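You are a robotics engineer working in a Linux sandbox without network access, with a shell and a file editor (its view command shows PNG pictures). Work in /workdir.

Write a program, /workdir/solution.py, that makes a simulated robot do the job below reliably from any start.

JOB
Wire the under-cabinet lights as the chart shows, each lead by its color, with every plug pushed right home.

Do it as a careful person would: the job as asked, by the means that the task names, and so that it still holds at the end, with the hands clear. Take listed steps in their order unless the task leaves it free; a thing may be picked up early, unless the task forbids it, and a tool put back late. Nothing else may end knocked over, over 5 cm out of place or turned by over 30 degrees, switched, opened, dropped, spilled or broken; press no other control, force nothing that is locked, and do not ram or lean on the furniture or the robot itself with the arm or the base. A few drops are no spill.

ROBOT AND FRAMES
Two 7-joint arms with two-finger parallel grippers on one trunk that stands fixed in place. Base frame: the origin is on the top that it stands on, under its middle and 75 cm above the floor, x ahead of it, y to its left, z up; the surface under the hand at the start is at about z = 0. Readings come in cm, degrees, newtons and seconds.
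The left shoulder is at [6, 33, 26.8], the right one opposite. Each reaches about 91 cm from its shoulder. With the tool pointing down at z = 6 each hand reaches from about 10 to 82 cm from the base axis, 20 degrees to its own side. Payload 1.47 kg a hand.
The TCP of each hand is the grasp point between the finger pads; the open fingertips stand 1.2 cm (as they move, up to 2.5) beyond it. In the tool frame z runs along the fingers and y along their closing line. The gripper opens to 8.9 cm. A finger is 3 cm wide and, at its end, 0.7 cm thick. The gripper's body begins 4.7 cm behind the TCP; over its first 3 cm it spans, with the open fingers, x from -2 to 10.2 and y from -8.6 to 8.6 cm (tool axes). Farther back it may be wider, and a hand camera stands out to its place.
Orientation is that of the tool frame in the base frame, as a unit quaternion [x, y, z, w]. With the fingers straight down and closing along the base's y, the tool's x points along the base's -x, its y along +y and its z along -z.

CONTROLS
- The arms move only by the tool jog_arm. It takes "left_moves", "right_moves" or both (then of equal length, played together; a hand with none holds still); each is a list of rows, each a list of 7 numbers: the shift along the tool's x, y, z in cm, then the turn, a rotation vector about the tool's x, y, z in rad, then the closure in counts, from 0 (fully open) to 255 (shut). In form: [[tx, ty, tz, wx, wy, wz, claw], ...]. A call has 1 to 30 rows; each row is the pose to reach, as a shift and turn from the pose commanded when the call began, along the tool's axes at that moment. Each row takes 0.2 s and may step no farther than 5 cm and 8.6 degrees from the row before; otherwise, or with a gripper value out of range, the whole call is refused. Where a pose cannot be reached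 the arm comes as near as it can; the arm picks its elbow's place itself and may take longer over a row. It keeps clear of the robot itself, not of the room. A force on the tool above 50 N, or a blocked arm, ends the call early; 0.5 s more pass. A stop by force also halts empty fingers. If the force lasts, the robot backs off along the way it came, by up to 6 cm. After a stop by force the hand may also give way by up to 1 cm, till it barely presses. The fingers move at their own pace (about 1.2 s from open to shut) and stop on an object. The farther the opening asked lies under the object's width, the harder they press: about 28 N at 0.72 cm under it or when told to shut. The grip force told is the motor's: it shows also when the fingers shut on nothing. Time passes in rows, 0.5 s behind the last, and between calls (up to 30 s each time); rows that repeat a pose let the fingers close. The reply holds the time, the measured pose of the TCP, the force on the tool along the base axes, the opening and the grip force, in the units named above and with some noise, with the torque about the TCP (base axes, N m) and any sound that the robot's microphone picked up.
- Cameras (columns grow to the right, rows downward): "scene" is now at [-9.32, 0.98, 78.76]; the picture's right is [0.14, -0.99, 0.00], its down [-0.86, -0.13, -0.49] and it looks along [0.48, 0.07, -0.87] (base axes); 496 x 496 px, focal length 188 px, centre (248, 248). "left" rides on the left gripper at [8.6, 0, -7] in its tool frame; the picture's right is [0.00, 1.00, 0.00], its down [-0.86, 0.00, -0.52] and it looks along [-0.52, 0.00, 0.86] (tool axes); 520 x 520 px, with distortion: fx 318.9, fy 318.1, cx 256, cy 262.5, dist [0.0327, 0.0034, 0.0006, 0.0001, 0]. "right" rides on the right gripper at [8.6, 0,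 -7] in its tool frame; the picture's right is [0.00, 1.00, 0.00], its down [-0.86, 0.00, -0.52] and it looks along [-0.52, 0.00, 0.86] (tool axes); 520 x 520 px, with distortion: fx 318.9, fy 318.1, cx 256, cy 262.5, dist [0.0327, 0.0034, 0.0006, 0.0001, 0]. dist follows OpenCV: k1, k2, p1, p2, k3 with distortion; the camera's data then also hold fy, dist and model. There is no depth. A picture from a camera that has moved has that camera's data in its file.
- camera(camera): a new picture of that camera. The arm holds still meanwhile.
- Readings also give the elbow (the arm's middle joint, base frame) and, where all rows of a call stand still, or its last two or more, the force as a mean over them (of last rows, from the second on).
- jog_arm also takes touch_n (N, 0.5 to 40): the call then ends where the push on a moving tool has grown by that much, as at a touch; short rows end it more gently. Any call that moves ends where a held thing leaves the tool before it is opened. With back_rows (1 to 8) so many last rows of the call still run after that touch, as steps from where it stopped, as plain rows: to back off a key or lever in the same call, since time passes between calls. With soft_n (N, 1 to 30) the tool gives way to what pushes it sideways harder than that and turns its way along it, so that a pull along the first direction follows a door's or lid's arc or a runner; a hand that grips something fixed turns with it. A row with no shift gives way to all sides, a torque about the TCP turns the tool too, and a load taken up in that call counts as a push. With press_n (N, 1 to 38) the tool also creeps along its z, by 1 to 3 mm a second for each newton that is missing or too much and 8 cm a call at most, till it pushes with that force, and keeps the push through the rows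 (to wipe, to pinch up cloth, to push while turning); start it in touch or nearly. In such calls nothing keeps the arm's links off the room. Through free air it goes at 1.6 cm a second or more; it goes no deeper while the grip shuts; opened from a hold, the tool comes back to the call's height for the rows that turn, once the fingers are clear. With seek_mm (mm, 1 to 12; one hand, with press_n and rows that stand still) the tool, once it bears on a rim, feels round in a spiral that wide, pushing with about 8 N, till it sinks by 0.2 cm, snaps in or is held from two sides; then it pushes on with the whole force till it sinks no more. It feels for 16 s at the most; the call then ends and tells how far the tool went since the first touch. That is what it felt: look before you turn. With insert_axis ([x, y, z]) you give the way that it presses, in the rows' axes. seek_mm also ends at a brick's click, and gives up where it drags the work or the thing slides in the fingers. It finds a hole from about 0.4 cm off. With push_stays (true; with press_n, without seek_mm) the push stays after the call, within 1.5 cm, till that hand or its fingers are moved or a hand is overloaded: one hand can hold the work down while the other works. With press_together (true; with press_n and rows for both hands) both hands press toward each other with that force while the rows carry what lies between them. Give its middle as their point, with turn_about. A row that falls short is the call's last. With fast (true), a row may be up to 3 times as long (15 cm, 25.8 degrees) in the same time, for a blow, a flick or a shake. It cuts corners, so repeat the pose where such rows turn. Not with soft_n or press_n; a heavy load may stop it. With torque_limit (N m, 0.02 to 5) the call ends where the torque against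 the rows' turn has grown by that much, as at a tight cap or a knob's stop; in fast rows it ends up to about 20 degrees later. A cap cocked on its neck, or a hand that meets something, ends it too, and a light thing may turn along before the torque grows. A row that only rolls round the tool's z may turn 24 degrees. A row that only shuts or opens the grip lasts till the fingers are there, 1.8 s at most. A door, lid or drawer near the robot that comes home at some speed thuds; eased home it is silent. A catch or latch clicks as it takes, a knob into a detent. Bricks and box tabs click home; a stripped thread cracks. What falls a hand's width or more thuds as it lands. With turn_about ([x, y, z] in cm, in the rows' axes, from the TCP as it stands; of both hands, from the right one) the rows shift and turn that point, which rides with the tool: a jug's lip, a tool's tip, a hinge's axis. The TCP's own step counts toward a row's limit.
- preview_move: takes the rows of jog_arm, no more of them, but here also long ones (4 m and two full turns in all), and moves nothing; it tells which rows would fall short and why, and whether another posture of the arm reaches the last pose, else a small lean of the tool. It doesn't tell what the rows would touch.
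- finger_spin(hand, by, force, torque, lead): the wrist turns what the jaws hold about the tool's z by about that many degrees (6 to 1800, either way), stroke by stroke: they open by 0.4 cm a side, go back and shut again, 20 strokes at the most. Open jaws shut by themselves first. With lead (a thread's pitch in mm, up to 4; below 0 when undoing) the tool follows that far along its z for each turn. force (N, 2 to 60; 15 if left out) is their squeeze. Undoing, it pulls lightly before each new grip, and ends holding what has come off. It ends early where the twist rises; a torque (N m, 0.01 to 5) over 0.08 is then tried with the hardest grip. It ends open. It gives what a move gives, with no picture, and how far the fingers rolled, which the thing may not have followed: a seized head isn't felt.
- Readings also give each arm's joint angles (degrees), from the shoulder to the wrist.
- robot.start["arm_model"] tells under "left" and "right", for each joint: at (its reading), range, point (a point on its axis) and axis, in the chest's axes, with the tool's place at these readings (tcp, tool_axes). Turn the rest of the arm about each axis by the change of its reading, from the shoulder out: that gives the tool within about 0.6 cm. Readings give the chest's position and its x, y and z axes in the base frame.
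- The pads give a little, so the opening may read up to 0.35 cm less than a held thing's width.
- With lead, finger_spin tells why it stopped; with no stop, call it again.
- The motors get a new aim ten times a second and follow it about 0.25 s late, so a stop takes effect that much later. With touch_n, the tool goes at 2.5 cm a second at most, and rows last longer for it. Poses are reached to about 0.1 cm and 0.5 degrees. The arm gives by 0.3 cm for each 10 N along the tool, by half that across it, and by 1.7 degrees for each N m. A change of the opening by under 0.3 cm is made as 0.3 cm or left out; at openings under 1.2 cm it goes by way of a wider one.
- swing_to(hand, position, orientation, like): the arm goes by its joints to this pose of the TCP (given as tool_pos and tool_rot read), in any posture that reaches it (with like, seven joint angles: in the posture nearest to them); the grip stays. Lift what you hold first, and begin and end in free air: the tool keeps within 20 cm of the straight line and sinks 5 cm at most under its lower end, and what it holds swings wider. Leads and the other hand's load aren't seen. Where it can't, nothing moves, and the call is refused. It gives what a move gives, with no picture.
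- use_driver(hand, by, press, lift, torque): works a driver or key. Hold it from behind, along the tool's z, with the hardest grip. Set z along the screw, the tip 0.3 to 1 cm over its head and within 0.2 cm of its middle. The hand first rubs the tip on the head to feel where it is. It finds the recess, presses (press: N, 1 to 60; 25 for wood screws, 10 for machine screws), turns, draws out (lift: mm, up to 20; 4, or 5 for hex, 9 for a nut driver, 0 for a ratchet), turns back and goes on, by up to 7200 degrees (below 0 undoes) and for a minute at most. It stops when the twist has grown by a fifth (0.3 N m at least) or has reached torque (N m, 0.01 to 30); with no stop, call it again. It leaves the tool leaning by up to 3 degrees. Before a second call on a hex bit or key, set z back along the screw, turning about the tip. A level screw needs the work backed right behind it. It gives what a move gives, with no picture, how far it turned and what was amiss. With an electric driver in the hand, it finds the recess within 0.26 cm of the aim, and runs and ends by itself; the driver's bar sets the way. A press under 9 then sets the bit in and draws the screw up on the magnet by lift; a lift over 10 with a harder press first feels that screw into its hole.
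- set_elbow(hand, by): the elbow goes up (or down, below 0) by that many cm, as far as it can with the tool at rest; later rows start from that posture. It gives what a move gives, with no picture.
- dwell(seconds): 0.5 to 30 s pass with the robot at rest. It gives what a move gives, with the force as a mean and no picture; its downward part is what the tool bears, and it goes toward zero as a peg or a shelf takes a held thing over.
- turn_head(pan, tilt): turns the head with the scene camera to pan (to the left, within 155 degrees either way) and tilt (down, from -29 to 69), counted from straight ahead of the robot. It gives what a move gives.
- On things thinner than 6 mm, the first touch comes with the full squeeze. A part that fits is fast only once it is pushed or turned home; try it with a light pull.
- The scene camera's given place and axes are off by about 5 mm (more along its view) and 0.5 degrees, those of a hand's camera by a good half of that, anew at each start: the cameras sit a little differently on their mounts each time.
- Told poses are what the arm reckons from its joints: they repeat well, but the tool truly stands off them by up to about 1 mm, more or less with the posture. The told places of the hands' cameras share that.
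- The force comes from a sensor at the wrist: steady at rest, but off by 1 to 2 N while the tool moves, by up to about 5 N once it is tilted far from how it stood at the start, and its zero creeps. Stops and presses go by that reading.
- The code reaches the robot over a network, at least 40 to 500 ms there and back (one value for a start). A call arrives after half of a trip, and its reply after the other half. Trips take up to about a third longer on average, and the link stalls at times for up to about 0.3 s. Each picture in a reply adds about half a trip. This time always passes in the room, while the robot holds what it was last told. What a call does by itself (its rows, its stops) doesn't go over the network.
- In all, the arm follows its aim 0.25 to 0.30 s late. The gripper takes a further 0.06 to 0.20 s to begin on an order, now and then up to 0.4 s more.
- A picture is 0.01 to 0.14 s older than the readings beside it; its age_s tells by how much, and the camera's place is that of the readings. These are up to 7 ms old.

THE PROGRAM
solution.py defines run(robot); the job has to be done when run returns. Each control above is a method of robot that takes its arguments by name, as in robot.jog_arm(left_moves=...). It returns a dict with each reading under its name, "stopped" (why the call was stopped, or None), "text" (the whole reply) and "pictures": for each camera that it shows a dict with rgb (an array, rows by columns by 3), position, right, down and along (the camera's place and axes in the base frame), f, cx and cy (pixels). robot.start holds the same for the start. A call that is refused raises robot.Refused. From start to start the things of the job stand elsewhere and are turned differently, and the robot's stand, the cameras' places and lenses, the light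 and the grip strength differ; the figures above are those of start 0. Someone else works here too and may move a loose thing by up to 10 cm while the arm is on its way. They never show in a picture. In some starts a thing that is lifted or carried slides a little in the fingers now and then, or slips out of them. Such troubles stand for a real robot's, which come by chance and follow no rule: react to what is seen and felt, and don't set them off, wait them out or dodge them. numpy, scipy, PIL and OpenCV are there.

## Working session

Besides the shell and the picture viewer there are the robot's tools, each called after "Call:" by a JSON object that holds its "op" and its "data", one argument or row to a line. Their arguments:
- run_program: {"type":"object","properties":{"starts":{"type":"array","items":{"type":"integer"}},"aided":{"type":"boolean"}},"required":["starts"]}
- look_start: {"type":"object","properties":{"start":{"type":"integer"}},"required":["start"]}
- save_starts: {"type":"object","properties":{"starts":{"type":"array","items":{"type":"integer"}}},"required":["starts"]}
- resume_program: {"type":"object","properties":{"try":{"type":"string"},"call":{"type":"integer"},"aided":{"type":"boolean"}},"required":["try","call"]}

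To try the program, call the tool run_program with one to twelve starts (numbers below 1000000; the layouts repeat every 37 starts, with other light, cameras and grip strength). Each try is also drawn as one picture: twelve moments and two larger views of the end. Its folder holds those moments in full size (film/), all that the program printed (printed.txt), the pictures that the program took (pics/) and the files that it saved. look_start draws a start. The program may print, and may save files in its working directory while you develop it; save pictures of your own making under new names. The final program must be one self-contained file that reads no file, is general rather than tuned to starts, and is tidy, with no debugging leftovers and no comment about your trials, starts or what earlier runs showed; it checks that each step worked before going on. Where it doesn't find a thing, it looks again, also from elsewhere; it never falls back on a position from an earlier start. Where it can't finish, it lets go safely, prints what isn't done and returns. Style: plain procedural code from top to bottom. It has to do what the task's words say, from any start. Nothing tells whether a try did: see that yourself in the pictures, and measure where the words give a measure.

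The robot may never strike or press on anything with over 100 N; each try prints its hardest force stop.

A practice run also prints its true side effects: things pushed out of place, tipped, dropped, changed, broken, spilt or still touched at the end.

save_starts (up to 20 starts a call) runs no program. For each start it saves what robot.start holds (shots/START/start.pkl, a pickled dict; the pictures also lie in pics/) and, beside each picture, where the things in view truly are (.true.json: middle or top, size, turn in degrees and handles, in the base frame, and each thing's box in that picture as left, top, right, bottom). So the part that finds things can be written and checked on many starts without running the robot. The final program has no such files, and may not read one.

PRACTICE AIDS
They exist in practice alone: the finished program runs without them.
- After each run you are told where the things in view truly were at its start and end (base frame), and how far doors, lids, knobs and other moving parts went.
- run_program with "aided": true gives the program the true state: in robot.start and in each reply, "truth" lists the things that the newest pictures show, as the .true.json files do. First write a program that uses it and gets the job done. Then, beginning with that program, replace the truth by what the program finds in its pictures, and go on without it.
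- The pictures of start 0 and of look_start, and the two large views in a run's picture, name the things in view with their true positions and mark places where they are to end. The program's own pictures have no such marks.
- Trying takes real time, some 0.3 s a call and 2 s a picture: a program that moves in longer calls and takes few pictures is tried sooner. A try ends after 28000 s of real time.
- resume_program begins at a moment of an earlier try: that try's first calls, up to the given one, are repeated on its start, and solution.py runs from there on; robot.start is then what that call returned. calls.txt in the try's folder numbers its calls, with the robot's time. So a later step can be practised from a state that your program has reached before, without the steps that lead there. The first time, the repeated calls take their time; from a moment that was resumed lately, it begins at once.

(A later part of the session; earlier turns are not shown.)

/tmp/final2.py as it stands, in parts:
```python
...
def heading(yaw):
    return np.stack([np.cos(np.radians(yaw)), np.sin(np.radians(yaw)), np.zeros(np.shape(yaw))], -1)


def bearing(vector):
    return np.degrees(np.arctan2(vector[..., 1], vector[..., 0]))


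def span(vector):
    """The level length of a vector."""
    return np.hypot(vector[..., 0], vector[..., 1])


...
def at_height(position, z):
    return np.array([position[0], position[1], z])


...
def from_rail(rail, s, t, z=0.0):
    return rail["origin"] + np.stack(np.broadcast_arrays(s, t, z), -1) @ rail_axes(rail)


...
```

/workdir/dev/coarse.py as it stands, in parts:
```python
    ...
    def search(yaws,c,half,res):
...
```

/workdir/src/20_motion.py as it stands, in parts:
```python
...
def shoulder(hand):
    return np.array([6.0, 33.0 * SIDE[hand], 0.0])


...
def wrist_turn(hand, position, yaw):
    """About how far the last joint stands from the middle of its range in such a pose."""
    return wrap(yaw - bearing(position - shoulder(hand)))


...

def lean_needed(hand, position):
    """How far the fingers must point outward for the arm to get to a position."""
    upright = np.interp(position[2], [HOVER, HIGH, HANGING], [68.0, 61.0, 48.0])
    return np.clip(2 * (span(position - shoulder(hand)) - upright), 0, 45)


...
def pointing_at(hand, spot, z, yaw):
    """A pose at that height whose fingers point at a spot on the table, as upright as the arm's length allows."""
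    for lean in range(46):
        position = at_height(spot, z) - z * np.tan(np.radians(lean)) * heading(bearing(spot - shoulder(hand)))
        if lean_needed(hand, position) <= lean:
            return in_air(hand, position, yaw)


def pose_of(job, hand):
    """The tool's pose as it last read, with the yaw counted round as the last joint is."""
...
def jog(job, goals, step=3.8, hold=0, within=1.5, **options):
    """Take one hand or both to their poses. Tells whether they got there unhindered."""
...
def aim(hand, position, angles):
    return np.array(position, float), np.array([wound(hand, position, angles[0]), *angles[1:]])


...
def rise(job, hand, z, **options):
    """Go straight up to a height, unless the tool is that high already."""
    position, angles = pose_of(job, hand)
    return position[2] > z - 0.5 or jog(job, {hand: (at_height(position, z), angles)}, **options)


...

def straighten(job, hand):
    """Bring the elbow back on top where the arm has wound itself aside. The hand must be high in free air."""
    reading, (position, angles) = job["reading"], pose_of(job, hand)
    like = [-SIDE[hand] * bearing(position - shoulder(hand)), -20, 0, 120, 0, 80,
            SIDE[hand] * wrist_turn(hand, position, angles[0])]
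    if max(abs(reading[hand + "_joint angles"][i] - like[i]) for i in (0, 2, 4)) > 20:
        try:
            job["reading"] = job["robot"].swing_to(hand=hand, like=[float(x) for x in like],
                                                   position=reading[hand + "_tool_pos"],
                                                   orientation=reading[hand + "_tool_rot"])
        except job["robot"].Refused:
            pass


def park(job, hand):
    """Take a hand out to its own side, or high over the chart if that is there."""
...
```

Call:
{"op": "resume_program", "data": {
  "try": "033_start679639",
  "call": 188
}}

```text
start 679639: the program ran to its end; ended at 537 s after 0 calls; force stops 0; side effects: none; picture: runs/034_start679639/film.png
truly, at the start (base frame, cm): black lead middle [47.9, 18.1, 0.2]; black plug middle [68.6, 14.1, 0.6], turned -101.0 degrees; black plug middle [27.2, 22.1, 0.6], turned 79.0 degrees; yellow lead middle [41.9, 8.5, 0.2]; yellow plug middle [63.0, 9.1, 0.6], turned -88.0 degrees; red lead middle [52.6, 11.8, 0.2]; red plug middle [73.4, 9.0, 0.6], turned -98.0 degrees; red plug middle [31.7, 14.6, 0.6], turned 82.0 degrees; green lead middle [45.3, 3.4, 0.2]; green plug middle [66.4, 3.7, 0.6], turned -89.0 degrees; green plug middle [24.2, 3.0, 0.6], turned 91.0 degrees; blue lead middle [60.5, 1.3, 0.2]; blue plug middle [81.6, 1.2, 0.6], turned -90.0 degrees; blue plug middle [39.4, 1.5, 0.6], turned 90.0 degrees; purple lead middle [39.9, -1.2, 0.2]; purple plug middle [61.0, -1.3, 0.6], turned -90.0 degrees
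truly, at the end (base frame, cm): black lead middle [47.9, 18.1, 0.2]; black plug middle [68.6, 14.1, 0.6], turned -101.0 degrees; black plug middle [27.2, 22.1, 0.6], turned 79.0 degrees; yellow lead middle [41.9, 8.9, 0.2]; yellow plug middle [62.9, 9.2, 0.6], turned -95.0 degrees; yellow plug middle [20.9, 8.1, 0.6], turned 96.0 degrees; red lead middle [52.6, 11.8, 0.2]; red plug middle [73.4, 8.9, 0.6], turned -98.0 degrees; red plug middle [31.7, 14.6, 0.6], turned 82.0 degrees; green lead middle [53.0, 1.6, 2.0]; green plug middle [52.5, -6.2, 4.2], turned 179.0 degrees; green plug middle [42.0, -6.1, 4.1], turned 177.0 degrees; blue lead middle [70.9, 2.8, 0.7]; blue plug middle [88.9, 0.0, 0.6], turned -100.0 degrees; blue plug middle [60.8, 2.7, 1.0], turned 81.0 degrees; purple lead middle [28.0, 3.5, 1.8]
clock: 536.9
left_tool_pos: [66.34, 3.42, 29.82]
left_tool_rot: [0.887, -0.458, 0.052, 0.0]
left_wrist_force: [0.5, 0.0, 0.1]
left_wrist_torque: [0.01, 0.06, 0.0]
left_grip_width: 8.9
left_finger_force: 0.1
left_joint angles: [26.0, 69.5, -0.6, -4.4, 0.7, 108.9, -28.5]
left_elbow: [32.29, 20.21, 32.09]
left hand out of reach, approached as far as the arm can: row 9 (row 9: joint 4 at its end (1 is at the shoulder); short by 0.3 cm and 3.0 degrees)
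right_tool_pos: [35.65, -11.97, 35.69]
right_tool_rot: [0.844, -0.537, 0.0, 0.001]
right_wrist_force: [-0.1, -0.6, 0.6]
right_wrist_torque: [0.08, -0.01, 0.01]
right_grip_width: 8.9
right_finger_force: 0.0
right_joint angles: [-3.4, -26.1, 29.6, 117.0, 12.6, 86.3, 87.7]
right_elbow: [-2.6, -29.9, 55.09]
left joints allow a turn about the tool's z of: [140.0, -200.0]
right joints allow a turn about the tool's z of: [150.0, -280.0]
chest position: [-0.0, 0.0, 26.8]
chest axes: [[1.0, 0.0, 0.0], [0.0, 1.0, 0.0], [0.0, 0.0, 1.0]]
head pan, tilt: [-0.2, 56.9]
None
{'left': {'at': [80.45, -44.36, -47.83, 129.43, -31.45, 84.7, -134.59], 'range': [[-175.0, 175.0], [-116.0, 118.0], [-175.0, 175.0], [-3.0, 181.0], [-175.0, 175.0], [-95.0, 178.0], [-175.0, 175.0]], 'point': [[6.0, 33.0, 0.0], [6.0, 33.0, 0.0], [2.6, 53.2, 20.95], [6.85, 51.36, 23.42], [34.12, 29.5, 26.87], [34.12, 29.5, 26.87], [39.47, 24.1, 17.18]], 'axis': [[0.0, 0.0, -1.0], [0.9861, 0.166, 0.0], [0.116, -0.6895, -0.7149], [0.5741, 0.6339, -0.5182], [-0.6997, 0.7085, 0.0915], [0.7116, 0.7026, 0.0017], [-0.0018, -0.0006, 1.0]], 'slides': [False, False, False, False, False, False, False], 'tcp': [39.5, 24.11, 2.2], 'tool_axes': [[-1.0, -0.0007, -0.0018], [-0.0007, 1.0, 0.0006], [0.0018, 0.0006, -1.0]]}, 'right': {'at': [29.94, -5.49, -0.4, 115.84, -0.04, 69.67, -150.4], 'range': [[-175.0, 175.0], [-116.0, 118.0], [-175.0, 175.0], [-3.0, 181.0], [-175.0, 175.0], [-95.0, 178.0], [-175.0, 175.0]], 'point': [[6.0, -33.0, 0.0], [6.0, -33.0, 0.0], [3.57, -34.4, 29.17], [8.12, -31.82, 29.67], [38.4, -14.66, 25.03], [38.4, -14.66, 25.03], [45.01, -10.91, 15.33]], 'axis': [[0.0, 0.0, 1.0], [-0.4991, 0.8666, 0.0], [-0.083, -0.0478, 0.9954], [-0.493, 0.87, 0.0007], [0.8157, 0.4624, -0.3476], [-0.4932, 0.8699, 0.0001], [-0.0002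, 0.0, -1.0]], 'slides': [False, False, False, False, False, False, False], 'tcp': [45.01, -10.91, 0.35], 'tool_axes': [[-1.0, 0.0009, 0.0002], [0.0009, 1.0, 0.0], [-0.0002, 0.0, -1.0]]}}
```

```bash
cd /workdir; cat > solution.py <<'E'
import numpy as np
from scipy.spatial.transform import Rotation
def show(r):
    print([l for l in r["text"].split("\n") if l.startswith("left") and ("pos" in l or "joint angles" in l or "reach" in l or "rot" in l)], r["stopped"])
def run(robot):
    r = robot.start
    show(r)
    z = r["left_tool_pos"][2]
    while z < 25.9:
        d = min(3.25, 26 - z)
        r = robot.jog_arm(left_moves=[[0, 0, -d, 0, 0, 0, 186]])
        show(r)
        z += d
E
cat dev/debug.py | head -60
```

```text
# ======================= development only: logging
import pickle
_L = []; _S = []; _N = {'pic': 0, 'call': 0}; _P = {}
def _log(*a):
    _L.append(' '.join(str(x) for x in a))
def _r(x, n=2): return np.round(np.asarray(x, float), n).tolist()
class _Robot:
    def __init__(self, robot): self.r = robot; self.start = robot.start; self.Refused = robot.Refused
    def __getattr__(self, name):
        def call(**k):
            _N['call'] += 1
            try: r = getattr(self.r, name)(**k)
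            except self.Refused as e:
                _log('  REFUSED', _N['call'], name, e); raise
            if name == 'camera':
                _N['pic'] += 1; _N['truth'] = r.get('truth'); _log('      #', _N['call'], 'picture', _N['pic'], k['camera'])
                if k['camera'] in SIDE: _P[_N['pic']] = _N['r'][k['camera'] + '_tool_pos'], _N['r'][k['camera'] + '_tool_rot']
            elif 'left_tool_pos' in r:
                _N['r'] = r
                for h in SIDE:
                    if h + '_moves' in k or k.get('hand') == h:
                        _log('      #', _N['call'], r['clock'], name[:5], h[0], _r(r[h + '_tool_pos']), 'F', r[h + '_wrist_force'], 'w', r[h + '_grip_width'], 'J', [round(j) for j in r[h + '_joint angles']],
                             {a: b for a, b in k.items() if a in ('touch_n', 'press_n')} or '', (r['stopped'] or '')[:110], [l for l in r['text'].split('\n') if l.startswith('heard') or 'short' in l] or '')
                for l in r['text'].split('\n'):
                    if l.startswith('heard') and 'press_n' not in k and 'snap' not in l: _log('  HEARD', l[7:], _N['call'])
                if r['stopped'] and 'press_n' not in k and k.get('touch_n', 99) not in (3.5, 4, 5, 22): _log('  STOP', _N['call'], r['stopped'][17:60] if 'as much as' not in r['stopped'] else 'touch')
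            return r
        return call
def _wrap(name, before=None, after=None):
    f = globals()[name]
    def g(*a, **k):
        if before: before(*a, **k)
        r = f(*a, **k)
        if after: after(r, *a, **k)
        return r
    globals()[name] = g
def _state(job): return {k: (set(v) if isinstance(v, set) else list(v) if isinstance(v, list) else dict(v) if isinstance(v, dict) else v) for k, v in job.items() if k not in ('robot', 'reading', 'charts')}
def _step(job, step):
    _N['job'] = job; _S.append(('step', _N['pic'], None, step))
    _log('STEP', _N['call'], 'p%d' % _N['pic'], COLORS[step['plug']['color']], step['kind'], step['hand'][0], _r(step['position'][:2], 0), round(step['yaw']), '->', step['port'] if 'port' in step else _r(step['place'][:2], 0), *(['land', _r(step['landing'][:2], 0)] if 'landing' in step else []))
def _truth(color, near):
    T = [t for t in _N.get('truth') or [] if t['name'] == COLORS[color] + ' plug' and np.linalg.norm(t['centre'] - near) < 4]
    return min(T, key=lambda t: np.linalg.norm(t['centre'] - near), default=None)
def _closer(r, job, step):
    _S.append(('closer', _N['pic'], _state(job), step, r, _N.get('truth')))
    if r is None: _log('  closer NONE', job['reading']['stopped'] or '')
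def _held(r, pictures, errors, expected):
    job = _N['job']; step = job['tried'][-1]; p, an = pose_of(job, step['hand']); t = _truth(step['plug']['color'], p)
    _S.append(('held', _N['pic'], errors, expected, r, (p, an), t))
    if abs(r[1]) > 3 or np.abs(r[0] - expected).max() > 0.25 or t and abs(t['tilt'] - 90) > 3:
        _log('  held', _r(r[0][::2] - expected[::2], 1), round(r[1]), *(['true', _r((tool_axes(an).T @ (t['centre'] - p) - expected)[::2], 1), t['tilt'] - 90] if t else []))
def _pressed(r, job, hand, *a, **k):
    _log('  press', 'OK' if r else 'FAILED', *([] if r else [_r(to_rail(job['rail'], pose_of(job, hand)[0])), job['reading'][hand + '_grip_width']]))
def _surveyed(r, job, *a):
    _S.append(('survey', _N['pic'], _state(job), r[1], _N.get('truth'), _N['pic'] - _N['pic0']))
    last = job['tried'][-1] if job['tried'] else {}
    if 'landing' in last:
        for p in r[1]:
```

Call:
{"op": "resume_program", "data": {
  "try": "033_start679639",
  "call": 186
}}

```text
start 679639: the program ran to its end; ended at 538 s after 5 calls; force stops 0; side effects: none; picture: runs/035_start679639/film.png
truly, at the start (base frame, cm): black lead middle [47.9, 18.1, 0.2]; black plug middle [68.6, 14.1, 0.6], turned -101.0 degrees; black plug middle [27.2, 22.1, 0.6], turned 79.0 degrees; yellow lead middle [41.9, 8.5, 0.2]; yellow plug middle [63.0, 9.1, 0.6], turned -88.0 degrees; red lead middle [52.6, 11.8, 0.2]; red plug middle [73.4, 9.0, 0.6], turned -98.0 degrees; red plug middle [31.7, 14.6, 0.6], turned 82.0 degrees; green lead middle [45.3, 3.4, 0.2]; green plug middle [66.4, 3.7, 0.6], turned -89.0 degrees; green plug middle [24.2, 3.0, 0.6], turned 91.0 degrees; blue lead middle [60.5, 1.3, 0.2]; blue plug middle [81.6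, 1.2, 0.6], turned -90.0 degrees; blue plug middle [39.4, 1.5, 0.6], turned 90.0 degrees; purple lead middle [39.9, -1.2, 0.2]; purple plug middle [61.0, -1.3, 0.6], turned -90.0 degrees
truly, at the end (base frame, cm): black lead middle [47.9, 18.1, 0.2]; black plug middle [68.6, 14.1, 0.6], turned -101.0 degrees; black plug middle [27.2, 22.1, 0.6], turned 79.0 degrees; yellow lead middle [41.9, 8.9, 0.2]; yellow plug middle [62.9, 9.2, 0.6], turned -95.0 degrees; yellow plug middle [20.9, 8.1, 0.6], turned 96.0 degrees; red lead middle [52.6, 11.8, 0.2]; red plug middle [73.4, 8.9, 0.6], turned -98.0 degrees; red plug middle [31.7, 14.6, 0.6], turned 82.0 degrees; green lead middle [53.0, 1.6, 2.0]; green plug middle [52.5, -6.2, 4.2], turned 179.0 degrees; green plug middle [42.0, -6.1, 4.1], turned 177.0 degrees; blue lead middle [70.9, 2.8, 0.7]; blue plug middle [88.9, 0.0, 0.6], turned -100.0 degrees; blue plug middle [60.8, 2.7, 1.0], turned 81.0 degrees; purple lead middle [28.0, 3.5, 1.8]
['left_tool_pos: [67.1, 2.58, 12.81]', 'left_tool_rot: [1.0, 0.002, -0.001, 0.001]', 'left_joint angles: [30.5, 50.1, -7.4, 59.6, 6.2, 70.6, 23.9]'] None
['left_tool_pos: [67.11, 2.58, 16.1]', 'left_tool_rot: [1.0, 0.002, 0.0, 0.002]', 'left_joint angles: [30.3, 49.0, -7.4, 56.1, 5.9, 75.1, 24.1]'] None
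['left_tool_pos: [67.1, 2.57, 19.28]', 'left_tool_rot: [1.0, 0.002, 0.0, 0.002]', 'left_joint angles: [29.9, 49.2, -7.3, 50.6, 5.7, 80.4, 24.4]'] None
['left_tool_pos: [67.01, 2.62, 22.29]', 'left_tool_rot: [1.0, 0.002, -0.002, 0.001]', 'left_joint angles: [29.3, 50.8, -7.1, 42.8, 5.6, 86.8, 24.7]'] None
['left_tool_pos: [66.94, 2.74, 25.85]', 'left_tool_rot: [1.0, 0.002, 0.001, 0.002]', 'left_joint angles: [27.8, 57.1, -6.2, 25.3, 5.4, 97.5, 25.4]'] None
['left_tool_pos: [66.92, 2.71, 25.84]', 'left_tool_rot: [1.0, 0.002, 0.001, 0.002]', 'left_joint angles: [27.7, 58.0, -6.0, 23.8, 5.3, 98.2, 25.5]'] None
```

```bash
cd /workdir; cp old/final_033.py solution.py; cat dev/sl.sh; ls runs/*/log* 2>/dev/null | wc -l; ls runs/*/log* | tail -3; python - <<'E'
import glob,re,collections
import numpy as np
for f in sorted(glob.glob('runs/*/log*.txt')):
    run=int(f.split('/')[1][:3])
    if run<12: continue
    low=[]
    short=0
    for l in open(f):
        m=re.search(r'# (\d+) ([\d.]+) (\w+) (\w) \[(.*?)\] F .* J \[(.*?)\]',l)
        if m:
            J=[int(x) for x in m.group(6).split(',')]
            p=[round(float(x)) for x in m.group(5).split(',')]
            if J[3]<48: low.append((int(m.group(1)),m.group(4),p,J[3]))
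            if 'short' in l and 'reach' in l: short+=1
    if low or short: print(f.split('/')[1],'short',short,len(low),sorted(low,key=lambda x:x[3])[:3])
E
```

```text
#!/bin/bash
# short log: one line per step
for r in "$@"; do echo -n "== $r"
grep -v '^      #' $r/log.txt | grep -v '^RAIL' | awk '/^STEP/{printf "\n%s",$0; next} {printf " |%s",$0}' | sed 's/  */ /g; s/STEP //; s/, /,/g; s/\.0\([],]\)/\1/g; s/-0\([],]\)/0\1/g; s/| take/|T/; s/ *| press OK/ OK/; s/| held/|H/g'; echo; done | sed "s/ land / L/; s/landed/@/; s/ 1\.2[0-9]* / /"
68
runs/019_start68/log.txt
runs/019_start71/log.txt
runs/024_start197489/log.txt
012_start0 short 0 1 [(445, 'r', [41, 23, 26], 34)]
014_start20 short 4 15 [(644, 'r', [35, 16, 49], 20), (645, 'r', [35, 16, 49], 21), (1014, 'l', [60, -6, 14], 21)]
014_start9 short 1 1 [(292, 'r', [26, 33, 25], 24)]
015_start2 short 0 1 [(267, 'r', [33, 28, 26], 41)]
015_start20 short 5 9 [(324, 'l', [66, 0, 29], -3), (323, 'l', [66, -5, 26], 20), (380, 'r', [32, 17, 49], 21)]
015_start23 short 3 7 [(479, 'l', [63, -5, 24], 22), (502, 'l', [63, -5, 23], 24), (413, 'l', [66, -5, 24], 25)]
015_start6 short 1 1 [(124, 'l', [40, -27, 25], 23)]
016_start11 short 3 3 [(67, 'l', [40, -27, 24], 18), (408, 'r', [41, 28, 25], 26), (195, 'r', [32, 17, 49], 27)]
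016_start12 short 0 1 [(286, 'r', [40, 24, 26], 24)]
016_start21 short 0 1 [(114, 'l', [41, -23, 26], 42)]
017_start27 short 0 1 [(390, 'r', [40, 24, 26], 24)]
017_start29 short 2 2 [(361, 'r', [41, 28, 23], 18), (220, 'l', [41, -27, 23], 23)]
017_start30 short 0 1 [(113, 'l', [32, -30, 26], 20)]
017_start36 short 1 2 [(230, 'l', [40, -27, 23], 21), (416, 'r', [40, 28, 26], 25)]
017_start57 short 11 15 [(299, 'l', [60, -6, 25], 19), (448, 'r', [33, 18, 49], 19), (449, 'r', [32, 18, 49], 20)]
017_start60 short 2 5 [(502, 'l', [60, -6, 26], 21), (374, 'l', [66, -6, 21], 24), (398, 'l', [63, -6, 24], 24)]
017_start94 short 1 4 [(387, 'l', [63, -6, 24], 22), (250, 'l', [66, -5, 26], 32), (363, 'l', [60, -5, 26], 35)]
018_start131 short 2 3 [(379, 'l', [66, -6, 25], 24), (471, 'l', [63, -5, 22], 26), (413, 'r', [82, -2, 6], 45)]
018_start134 short 2 9 [(291, 'r', [48, 20, 26], 18), (347, 'l', [66, -6, 24], 18), (437, 'l', [63, -5, 25], 20)]
018_start20 short 4 8 [(384, 'l', [63, -5, 24], 19), (204, 'l', [65, -6, 16], 22), (359, 'l', [63, -5, 24], 24)]
018_start23 short 3 8 [(259, 'l', [63, -5, 24], 22), (451, 'l', [66, -6, 25], 22), (234, 'l', [63, -5, 24], 27)]
018_start48 short 2 3 [(70, 'l', [40, -27, 23], 22), (415, 'r', [41, 28, 23], 24), (293, 'l', [40, -33, 26], 45)]
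018_start59 short 1 1 [(85, 'l', [40, -27, 23], 21)]
018_start60 short 1 4 [(285, 'l', [66, -6, 26], 21), (369, 'l', [63, -6, 23], 24), (259, 'l', [60, -6, 26], 37)]
018_start97 short 2 4 [(444, 'l', [66, -5, 25], 21), (512, 'l', [63, -6, 24], 21), (418, 'l', [60, -6, 26], 28)]
019_start168 short 0 3 [(330, 'l', [66, -5, 26], 20), (304, 'l', [60, -6, 26], 34), (347, 'r', [82, -3, 6], 46)]
019_start171 short 1 4 [(397, 'l', [66, -6, 26], 21), (447, 'l', [63, -6, 24], 27), (371, 'l', [60, -6, 26], 39)]
019_start205 short 2 4 [(322, 'l', [66, -6, 24], 23), (372, 'l', [63, -5, 23], 24), (296, 'l', [60, -5, 26], 29)]
019_start208 short 3 11 [(447, 'l', [63, -6, 24], 21), (416, 'r', [82, -3, 6], 24), (417, 'r', [82, -4, 6], 26)]
024_start197489 short 2 5 [(320, 'l', [63, -6, 21], 22), (227, 'l', [60, -6, 25], 23), (355, 'l', [63, -5, 26], 43)]
```

```bash
cd /workdir; show(){ echo "== $1"; grep '^      #' runs/$1/log.txt | awk -v a=$2 -v b=$3 '$2>=a && $2<=b' | sed 's/F \[[^]]*\]//; s/^ *//' | cut -c1-170; }; show 017_start57 444 452; show 016_start11 191 199; show 019_start208 409 422; show 018_start20 200 208;  show 015_start20 320 330
```

```text
== 017_start57
# 444 1239.5 jog_a r [31.7, 18.29, 2.64]  w 2.4 J [45, 37, 20, 103, -18, 43, -93] {'touch_n': 3.5}  
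# 445 1241.2 jog_a r [31.7, 18.29, 2.64]  w 1.23 J [45, 37, 20, 103, -18, 43, -93]   
# 446 1244.8 jog_a r [31.69, 18.29, 10.0]  w 1.23 J [43, 30, 24, 102, -15, 51, -96] {'touch_n': 6}  
# 447 1261.9 jog_a r [31.69, 18.53, 49.06]  w 1.23 J [40, 13, 30, 65, -8, 85, -100] {'touch_n': 6}  
# 448 1264.0 jog_a r [32.6, 17.62, 48.92]  w 1.23 J [66, 38, 15, 19, -26, 117, -57]   ['right hand out of reach, approached as far as the arm can: row 7 (row 7: the arm i
# 449 1264.9 jog_a r [32.49, 17.57, 48.84]  w 1.23 J [66, 38, 15, 20, -26, 117, -56]   ['right hand out of reach, approached as far as the arm can: row 1 (row 1: the arm 
# 450 1281.2 jog_a r [36.06, 18.72, 10.12]  w 1.23 J [39, 35, 26, 94, -18, 55, -98] {'touch_n': 7}  
# 451 1285.2 jog_a r [35.98, 18.78, 2.89]  w 1.23 J [40, 42, 24, 95, -22, 47, -96] {'touch_n': 4} stopped in row 13 (right hand): the force on the tool changed by as much
# 452 1286.6 jog_a r [35.98, 18.79, 2.9]  w 2.4 J [40, 42, 24, 95, -22, 47, -96]   
== 016_start11
# 191 464.0 jog_a r [30.9, 18.47, 2.58]  w 2.45 J [52, 36, 13, 104, -11, 42, -95] {'touch_n': 3.5}  
# 192 465.9 jog_a r [30.89, 18.44, 2.66]  w 1.21 J [52, 36, 13, 104, -11, 42, -95]   
# 193 469.4 jog_a r [30.92, 18.53, 10.04]  w 1.21 J [50, 28, 16, 102, -9, 51, -96] {'touch_n': 6}  
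# 194 485.9 jog_a r [30.65, 18.47, 48.93]  w 1.21 J [47, 11, 21, 66, -5, 85, -99] {'touch_n': 6}  
# 195 488.4 jog_a r [31.83, 16.86, 48.85]  w 1.21 J [62, 33, 11, 27, -14, 115, -48]   ['right hand out of reach, approached as far as the arm can: row 9 (row 9: the arm i
# 196 504.6 jog_a r [32.27, 14.29, 10.09]  w 1.21 J [44, 23, 18, 110, -9, 48, -99] {'touch_n': 7}  
# 197 508.1 jog_a r [32.31, 14.41, 2.94]  w 1.21 J [46, 31, 16, 112, -13, 38, -97] {'touch_n': 4}  
# 198 509.7 jog_a r [32.28, 14.34, 2.81]  w 2.4 J [46, 31, 16, 111, -13, 39, -97]   
# 199 511.1 jog_a r [32.25, 14.24, 13.0]  w 2.4 J [43, 20, 20, 109, -8, 52, -100]   
== 019_start208
# 409 1133.0 jog_a r [36.14, 13.17, 2.59]  w 1.25 J [44, 33, 14, 109, -12, 40, -116]   
# 410 1136.7 jog_a r [36.1, 13.14, 10.04]  w 1.25 J [42, 25, 17, 108, -10, 49, -118] {'touch_n': 6}  
# 411 1148.8 jog_a r [62.75, 3.19, 11.11]  w 1.25 J [54, 38, -23, 93, 3, 35, 23] {'touch_n': 7}  
# 412 1156.3 jog_a r [78.66, -2.39, 11.83]  w 1.25 J [49, 62, -40, 65, 30, 34, 104] {'touch_n': 7}  
# 413 picture 85 right
# 414 1160.1 jog_a r [82.33, -2.61, 5.83]  w 1.25 J [40, 76, -38, 45, 30, 37, 108] {'touch_n': 6}  
# 415 picture 86 right
# 416 1161.6 jog_a r [82.46, -2.95, 5.58]  w 1.25 J [34, 85, -43, 24, 23, 51, 120]   ['right hand out of reach, approached as far as the arm can: row 2 (row 2: the arm is
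# 417 1163.1 jog_a r [82.36, -3.6, 5.58]  w 1.25 J [34, 84, -37, 26, 13, 50, 123] {'touch_n': 5}  ['right hand out of reach, approached as far as the arm can: row 3 (row 
# 418 1171.3 jog_a r [82.59, -5.14, 5.57]  w 1.19 J [39, 75, -36, 47, 15, 37, 118] {'press_n': 22} stopped in row 10 (right hand): it sank and bears again, or is held fro
# 419 1173.0 jog_a r [82.59, -5.14, 5.57]  w 2.38 J [39, 75, -36, 46, 15, 37, 118]   
# 420 1174.9 jog_a r [78.5, -5.26, 11.69]  w 2.38 J [48, 59, -38, 69, 14, 33, 116]   
# 421 1176.6 jog_a r [78.52, -5.24, 25.98]  w 2.38 J [47, 51, -40, 58, 12, 50, 114]   
# 422 1181.2 jog_a l [65.44, 4.17, 32.02]  w 8.84 J [24, 31, 4, 62, -2, 77, -64]   
# 422 1181.2 jog_a r [31.11, 1.43, 31.97]  w 8.88 J [93, -13, -35, 113, -8, 78, 151]   
== 018_start20
# 200 529.0 jog_a l [66.93, -4.98, 6.44]  w 1.24 J [40, 62, -7, 50, -9, 65, -49] {'touch_n': 5} stopped in row 5 (left hand): the force on the tool changed by as much as 
# 201 532.6 jog_a l [66.87, -6.03, 6.48]  w 1.24 J [40, 75, -9, 26, -10, 80, -48] {'press_n': 22} stopped in row 10 (left hand): it sank and bears again, or is held from 
# 202 534.3 jog_a l [66.87, -6.03, 6.48]  w 2.4 J [40, 75, -8, 26, -10, 80, -48]   
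# 203 535.5 jog_a l [65.67, -6.03, 12.91]  w 2.4 J [42, 65, -8, 34, -10, 82, -48]   
# 204 536.5 jog_a l [65.47, -5.91, 16.19]  w 2.4 J [41, 69, -9, 22, -9, 90, -50]   ['left hand out of reach, approached as far as the arm can: row 2 (row 2: the arm is st
# 205 539.8 jog_a l [65.51, 4.31, 31.96]  w 8.88 J [27, 31, -1, 62, 0, 77, -65]   
# 205 539.8 jog_a r [31.08, 1.59, 31.98]  w 8.88 J [-6, -18, 52, 112, 14, 79, 132]   
# 206 picture 46 left
# 207 picture 47 right
# 208 541.8 swing r [31.08, 1.59, 31.96]  w 8.88 J [46, -10, 8, 113, 2, 77, 143]   
== 015_start20
# 320 878.0 jog_a l [66.99, -5.65, 6.13]  w 1.2 J [33, 59, 3, 56, -14, 60, -48] {'press_n': 22} stopped in row 10 (left hand): it sank and bears again, or is held from tw
# 321 879.6 jog_a l [66.99, -5.65, 6.12]  w 2.4 J [33, 59, 3, 56, -14, 60, -48]   
# 322 880.8 jog_a l [65.79, -5.66, 12.95]  w 2.4 J [34, 52, 4, 58, -14, 65, -49]   
# 323 883.8 jog_a l [65.72, -5.42, 26.02]  w 2.4 J [42, 62, -33, 20, 21, 93, -60]   
# 324 886.0 jog_a l [65.87, -0.43, 29.4]  w 8.84 J [29, 69, -31, -3, 27, 106, -61]   ['left hand out of reach, approached as far as the arm can: row 7 (row 7: joint 4 at 
# 324 886.0 jog_a r [35.7, -12.15, 35.68]  w 8.88 J [40, -22, -4, 118, -1, 85, 101]   ['left hand out of reach, approached as far as the arm can: row 7 (row 7: joint 4 at
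# 325 picture 74 left
# 326 picture 75 right
# 327 888.0 swing l [65.87, -0.44, 29.4]  w 8.84 J [32, 41, -2, 49, -3, 82, -59]   
# 328 890.1 jog_a l [65.88, -0.46, 32.03]  w 8.84 J [32, 45, -2, 38, -3, 89, -60]   
# 329 895.4 jog_a l [33.1, 59.91, 32.14]  w 8.84 J [-2, -24, -34, 120, -14, 80, -12]   
# 330 901.8 jog_a r [38.25, 17.47, 13.4]  w 2.4 J [51, 30, 8, 92, -5, 59, -98]   
```

```bash
cd /workdir; python - <<'E'
import glob,re,collections
import numpy as np
C=collections.defaultdict(list)
for f in sorted(glob.glob('runs/*/log*.txt')):
    run=int(f.split('/')[1][:3])
    if run<18: continue
    for l in open(f):
        m=re.search(r'# (\d+) ([\d.]+) (\w+) (\w) \[(.*?)\] F .* J \[(.*?)\]',l)
        if m:
            J=[int(x) for x in m.group(6).split(',')]
            p=[round(float(x)) for x in m.group(5).split(',')]
            k='<9' if p[2]<9 else '<15' if p[2]<15 else '<27' if p[2]<27 else '<40' if p[2]<40 else 'top'
            C[k].append((J[3],f.split('/')[1],int(m.group(1)),m.group(4),p))
for k,v in C.items():
    v.sort(); print(k,len(v)); 
    for x in v[:9]: print('   ',x)
E
```

```text
<40 1554
    (60, '018_start23', 29, 'l', [66, 4, 32])
    (60, '018_start60', 184, 'l', [66, 4, 32])
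    (60, '024_start197489', 29, 'l', [66, 4, 32])
    (60, '024_start197489', 32, 'l', [66, 4, 32])
    (61, '018_start131', 162, 'l', [65, 4, 32])
    (61, '018_start131', 207, 'l', [65, 4, 32])
    (61, '018_start131', 210, 'l', [65, 4, 32])
    (61, '018_start134', 157, 'l', [66, 4, 32])
    (61, '018_start134', 463, 'l', [66, 4, 32])
top 793
    (57, '019_start168', 63, 'l', [52, 17, 49])
    (58, '018_start131', 195, 'l', [51, 17, 49])
    (58, '019_start205', 177, 'l', [52, 17, 49])
    (58, '019_start205', 243, 'l', [46, 5, 49])
    (58, '019_start40', 342, 'l', [21, -13, 49])
    (58, '019_start52', 198, 'r', [27, 12, 49])
    (58, '019_start63', 258, 'l', [34, -6, 49])
    (58, '019_start68', 104, 'r', [34, 7, 49])
    (58, '019_start68', 257, 'l', [34, -6, 49])
<27 587
    (18, '018_start134', 291, 'r', [48, 20, 26])
    (18, '018_start134', 347, 'l', [66, -6, 24])
    (19, '018_start20', 384, 'l', [63, -5, 24])
    (20, '018_start134', 437, 'l', [63, -5, 25])
    (20, '019_start168', 330, 'l', [66, -5, 26])
    (21, '018_start59', 85, 'l', [40, -27, 23])
    (21, '018_start60', 285, 'l', [66, -6, 26])
    (21, '018_start97', 444, 'l', [66, -5, 25])
    (21, '018_start97', 512, 'l', [63, -6, 24])
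<9 2770
    (24, '019_start208', 416, 'r', [82, -3, 6])
    (26, '018_start20', 201, 'l', [67, -6, 6])
    (26, '018_start20', 202, 'l', [67, -6, 6])
    (26, '019_start208', 417, 'r', [82, -4, 6])
    (36, '018_start134', 335, 'l', [67, -5, 6])
    (40, '018_start134', 334, 'l', [67, -5, 7])
    (43, '018_start97', 479, 'r', [83, -3, 6])
    (44, '018_start134', 364, 'r', [82, -3, 6])
    (44, '018_start60', 336, 'r', [82, -2, 6])
<15 2068
    (34, '018_start20', 203, 'l', [66, -6, 13])
    (49, '019_start208', 378, 'r', [82, -2, 10])
    (50, '019_start208', 390, 'r', [82, -2, 10])
    (50, '024_start197489', 319, 'l', [63, -6, 13])
    (51, '018_start134', 337, 'l', [67, -3, 10])
    (51, '024_start197489', 457, 'r', [82, -2, 10])
    (52, '018_start131', 470, 'l', [63, -5, 13])
    (53, '018_start48', 69, 'l', [41, -27, 13])
    (54, '018_start48', 414, 'r', [41, 28, 13])
```

```bash
cd /workdir; python - <<'E'
p='src/20_motion.py'
s=open(p).read()
old='''def lean_needed(hand, position):
    """How far the fingers must point outward for the arm to get to a position."""
    upright = np.interp(position[2], [HOVER, HIGH, HANGING], [68.0, 61.0, 48.0])
    return np.clip(2 * (span(position - shoulder(hand)) - upright), 0, 45)
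'''
new='''def upright_reach(z):
    """How far from its shoulder a hand can stand upright at a height, with the elbow still bent."""
    return np.interp(z, [HOVER, HIGH, HANGING], [68.0, 61.0, 48.0])


def lean_needed(hand, position):
    """How far the fingers must point outward for the arm to get to a position."""
    return np.clip(2 * (span(position - shoulder(hand)) - upright_reach(position[2])), 0, 45)
'''
assert old in s; s=s.replace(old,new)
old='''    """Go straight up to a height, unless the tool is that high already."""
    position, angles = pose_of(job, hand)
    return position[2] > z - 0.5 or jog(job, {hand: (at_height(position, z), angles)}, **options)
'''
new='''    """Go up to a height, unless the tool is that high already; a stretched arm draws in on the way."""
    position, angles = pose_of(job, hand)
    if position[2] > z - 0.5:
        return True
    inward = shoulder(hand) - position
    excess = np.clip(span(inward), upright_reach(z), upright_reach(position[2])) - upright_reach(z)
    return jog(job, {hand: (at_height(position + excess * heading(bearing(inward)), z), angles)}, **options)
'''
assert old in s; s=s.replace(old,new)
old='''    """Bring the elbow back on top where the arm has wound itself aside. The hand must be high in free air."""
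    reading, (position, angles) = job["reading"], pose_of(job, hand)
    like = [-SIDE[hand] * bearing(position - shoulder(hand)), -20, 0, 120, 0, 80,
            SIDE[hand] * wrist_turn(hand, position, angles[0])]
    if max(abs(reading[hand + "_joint angles"][i] - like[i]) for i in (0, 2, 4)) > 20:
'''
new='''    """Bring the elbow back on top where it has wound aside or locked straight. The hand must be high in free air."""
    reading, (position, angles) = job["reading"], pose_of(job, hand)
    joints = reading[hand + "_joint angles"]
    like = [-SIDE[hand] * bearing(position - shoulder(hand)), -20, 0, 120, 0, 80,
            SIDE[hand] * wrist_turn(hand, position, angles[0])]
    if joints[3] < 35 or max(abs(joints[i] - like[i]) for i in (0, 2, 4)) > 20:
'''
assert old in s; s=s.replace(old,new)
open(p,'w').write(s)
E
sed -i 's/^def straighten(job, hand):/def set_right(job, hand):/; s/straighten(job, hand)/set_right(job, hand)/' /dev/null
cat src/*.py > solution.py; cat >> solution.py <<'E'

def show(job, what):
    r = job["reading"]
    print(what, r["left_tool_pos"], r["left_joint angles"], r["stopped"], [l for l in r["text"].split("\n") if "reach" in l])
def run(robot):
    job = {"robot": robot, "reading": robot.start, "opening": {hand: OPEN for hand in SIDE},
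           "errors": {hand: np.zeros(9) for hand in SIDE}, "plugged": set(), "filled": set(), "tried": []}
    job["rail"] = {"origin": np.array([47.3, -7.5, 0.0]), "yaw": -90.0}
    show(job, "start")
    print(rise(job, "left", HIGH - 6)); show(job, "rise")
    for _ in range(2):
        jog(job, {"left": aim("left", *pointing_at("left", from_rail(job["rail"], -20, -9), HIGH, -90.0))}, hold=2); show(job, "look")
        straighten(job, "left"); show(job, "straighten")
    park(job, "left"); show(job, "park")
E
awk 'length>120' src/*.py
```

```text
sed: couldn't edit /dev/null: not a regular file
```

Call:
{"op": "resume_program", "data": {
  "try": "033_start679639",
  "call": 186
}}

```text
start 679639: the program ran to its end; ended at 544 s after 4 calls; force stops 0; side effects: none; picture: runs/036_start679639/film.png
truly, at the start (base frame, cm): black lead middle [47.9, 18.1, 0.2]; black plug middle [68.6, 14.1, 0.6], turned -101.0 degrees; black plug middle [27.2, 22.1, 0.6], turned 79.0 degrees; yellow lead middle [41.9, 8.5, 0.2]; yellow plug middle [63.0, 9.1, 0.6], turned -88.0 degrees; red lead middle [52.6, 11.8, 0.2]; red plug middle [73.4, 9.0, 0.6], turned -98.0 degrees; red plug middle [31.7, 14.6, 0.6], turned 82.0 degrees; green lead middle [45.3, 3.4, 0.2]; green plug middle [66.4, 3.7, 0.6], turned -89.0 degrees; green plug middle [24.2, 3.0, 0.6], turned 91.0 degrees; blue lead middle [60.5, 1.3, 0.2]; blue plug middle [81.6, 1.2, 0.6], turned -90.0 degrees; blue plug middle [39.4, 1.5, 0.6], turned 90.0 degrees; purple lead middle [39.9, -1.2, 0.2]; purple plug middle [61.0, -1.3, 0.6], turned -90.0 degrees
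truly, at the end (base frame, cm): black lead middle [47.9, 18.1, 0.2]; black plug middle [27.2, 22.1, 0.6], turned 79.0 degrees; yellow lead middle [41.9, 8.9, 0.2]; yellow plug middle [62.9, 9.2, 0.6], turned -95.0 degrees; yellow plug middle [20.9, 8.1, 0.6], turned 96.0 degrees; red lead middle [52.6, 11.8, 0.2]; red plug middle [73.4, 8.9, 0.6], turned -98.0 degrees; red plug middle [31.7, 14.6, 0.6], turned 82.0 degrees; green lead middle [53.0, 1.6, 2.0]; green plug middle [52.5, -6.2, 4.2], turned 179.0 degrees; green plug middle [42.0, -6.1, 4.1], turned 177.0 degrees; blue lead middle [70.9, 2.8, 0.7]; blue plug middle [60.8, 2.7, 1.0], turned 81.0 degrees; purple lead middle [28.0, 3.5, 1.8]; purple plug middle [19.2, -6.2, 4.2], turned -180.0 degrees; purple plug middle [34.4, -6.1, 4.3], turned -34.0 degrees
start [67.1, 2.58, 12.81] [30.5, 50.1, -7.4, 59.6, 6.2, 70.6, 23.9] None []
True
rise [62.76, 4.7, 25.95] [31.4, 34.1, -7.8, 64.8, 4.5, 81.2, 24.4] None []
look [63.39, 3.62, 32.07] [22.7, 31.2, 7.1, 60.9, -3.8, 81.5, -61.2] None []
straighten [63.39, 3.62, 32.07] [22.7, 31.2, 7.1, 60.9, -3.8, 81.5, -61.2] None []
look [63.26, 3.51, 32.06] [22.8, 30.4, 7.1, 62.3, -4.0, 80.5, -61.0] None []
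straighten [63.26, 3.51, 32.06] [22.8, 30.4, 7.1, 62.3, -4.0, 80.5, -61.0] None []
park [32.89, 60.02, 31.99] [-13.1, -21.4, -26.7, 120.6, -9.3, 79.2, -16.4] None []
```

Call:
{"op": "resume_program", "data": {
  "try": "033_start679639",
  "call": 188
}}

```text
start 679639: the program ran to its end; ended at 548 s after 4 calls; force stops 0; side effects: none; picture: runs/037_start679639/film.png
truly, at the start (base frame, cm): black lead middle [47.9, 18.1, 0.2]; black plug middle [68.6, 14.1, 0.6], turned -101.0 degrees; black plug middle [27.2, 22.1, 0.6], turned 79.0 degrees; yellow lead middle [41.9, 8.5, 0.2]; yellow plug middle [63.0, 9.1, 0.6], turned -88.0 degrees; red lead middle [52.6, 11.8, 0.2]; red plug middle [73.4, 9.0, 0.6], turned -98.0 degrees; red plug middle [31.7, 14.6, 0.6], turned 82.0 degrees; green lead middle [45.3, 3.4, 0.2]; green plug middle [66.4, 3.7, 0.6], turned -89.0 degrees; green plug middle [24.2, 3.0, 0.6], turned 91.0 degrees; blue lead middle [60.5, 1.3, 0.2]; blue plug middle [81.6, 1.2, 0.6], turned -90.0 degrees; blue plug middle [39.4, 1.5, 0.6], turned 90.0 degrees; purple lead middle [39.9, -1.2, 0.2]; purple plug middle [61.0, -1.3, 0.6], turned -90.0 degrees
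truly, at the end (base frame, cm): black lead middle [47.9, 18.1, 0.2]; black plug middle [68.6, 14.1, 0.6], turned -101.0 degrees; black plug middle [27.2, 22.1, 0.6], turned 79.0 degrees; yellow lead middle [41.9, 8.9, 0.2]; yellow plug middle [62.9, 9.2, 0.6], turned -95.0 degrees; yellow plug middle [20.9, 8.1, 0.6], turned 96.0 degrees; red lead middle [52.6, 11.8, 0.2]; red plug middle [73.4, 8.9, 0.6], turned -98.0 degrees; red plug middle [31.7, 14.6, 0.6], turned 82.0 degrees; green lead middle [53.0, 1.6, 2.0]; green plug middle [52.5, -6.2, 4.2], turned 179.0 degrees; green plug middle [42.0, -6.1, 4.1], turned 177.0 degrees; blue lead middle [70.9, 2.8, 0.7]; blue plug middle [60.8, 2.7, 1.0], turned 81.0 degrees; purple lead middle [28.0, 3.5, 1.8]; purple plug middle [19.2, -6.2, 4.2], turned -180.0 degrees
start [66.34, 3.42, 29.82] [26.0, 69.5, -0.6, -4.4, 0.7, 108.9, -28.5] None ['left hand out of reach, approached as far as the arm can: row 9 (row 9: joint 4 at its end (1 is at the shoulder); short by 0.3 cm and 3.0 degrees)']
True
rise [66.34, 3.42, 29.82] [26.0, 69.5, -0.6, -4.4, 0.7, 108.9, -28.5] None ['left hand out of reach, approached as far as the arm can: row 9 (row 9: joint 4 at its end (1 is at the shoulder); short by 0.3 cm and 3.0 degrees)']
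look [65.95, 3.36, 30.31] [26.2, 68.6, -0.5, -3.8, 0.7, 109.6, -35.3] None ['left hand out of reach, approached as far as the arm can: row 2 (row 2: joint 4 at its end (1 is at the shoulder); short by 0.9 cm and 7.0 degrees)']
straighten [65.96, 3.33, 30.34] [26.4, 39.8, -0.3, 49.4, 0.3, 85.2, -35.4] None []
look [63.3, 3.53, 31.99] [24.4, 30.8, 4.5, 61.6, -2.4, 81.0, -61.9] None []
straighten [63.3, 3.53, 31.99] [24.4, 30.8, 4.5, 61.6, -2.4, 81.0, -61.9] None []
park [32.9, 59.95, 31.91] [-14.2, -21.6, -25.8, 121.0, -9.0, 78.7, -16.8] None []
```

```bash
cd /workdir; python - <<'E'
import json,glob
out=[]
for f in sorted(glob.glob('runs/033_start222971/pics/*.json')):
    if 'true' in f or 'scene' in f: continue
    d=json.load(open(f))
    if d['position'][2]<30:
        out.append(f.split('/')[-1][:5]+str([round(x) for x in d['position']]).replace(' ',''))
print(' '.join(out))
E
cat src/*.py dev/debug.py > solution.py; python - <<'E'
import random
random.seed(51)
print([37*random.randrange(1000,27000)+l for l in (20,23,20,23,20,23,20,23,9,9,11,29)])
E
```

```text
009_l[24,2,9] 012_l[28,-17,11] 014_l[34,-4,19] 017_l[24,3,11] 019_l[19,-11,17] 028_r[24,-2,9] 031_r[28,17,11] 033_r[34,4,20] 036_r[24,-3,11] 038_r[19,12,17] 052_l[39,45,20] 073_r[41,-20,20] 093_r[32,-32,20] 110_l[31,-32,21] 123_l[46,-16,20] 125_l[46,-16,13] 139_r[26,26,21] 158_r[28,-5,20] 176_r[26,-7,20] 194_l[18,-21,20] 222_l[46,-16,20] 224_l[46,-16,13] 237_r[24,21,20] 245_r[46,-1,20] 247_r[46,-1,13] 260_l[33,45,20] 272_l[46,-7,20] 274_l[46,-8,13] 286_l[39,26,20] 303_l[38,33,20] 311_l[46,3,20] 313_l[46,3,13] 327_l[30,-13,20] 338_l[46,17,20] 340_l[46,17,13] 363_l[46,17,20] 365_l[46,17,13] 377_l[23,-23,21] 385_l[46,7,20] 387_l[46,7,13] 399_l[26,-14,21] 417_r[27,40,20] 428_r[46,11,20] 430_r[46,11,13] 453_l[46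,10,20] 455_l[46,11,13] 468_l[37,52,20] 475_l[46,25,20] 477_l[46,25,13] 490_l[30,-26,20] 500_l[46,32,20] 503_l[46,32,13] 515_l[30,-12,20] 531_l[25,-9,20] 539_l[46,48,20] 541_l[46,48,13] 553_l[19,-8,21] 564_l[46,28,20] 566_l[46,29,13] 578_l[21,-7,20] 586_l[46,39,20] 588_l[46,40,13] 600_l[42,38,23] 603_l[42,24,23] 606_l[42,7,23] 610_r[42,-8,23] 661_l[42,38,23] 664_l[42,24,23] 667_l[42,7,23] 671_r[42,-8,23] 698_l[42,38,23] 701_l[42,24,23] 704_l[42,7,23] 708_r[42,-8,23]
[332243, 645895, 706609, 233345, 335351, 317557, 706646, 347194, 518786, 701751, 599078, 923845]
```

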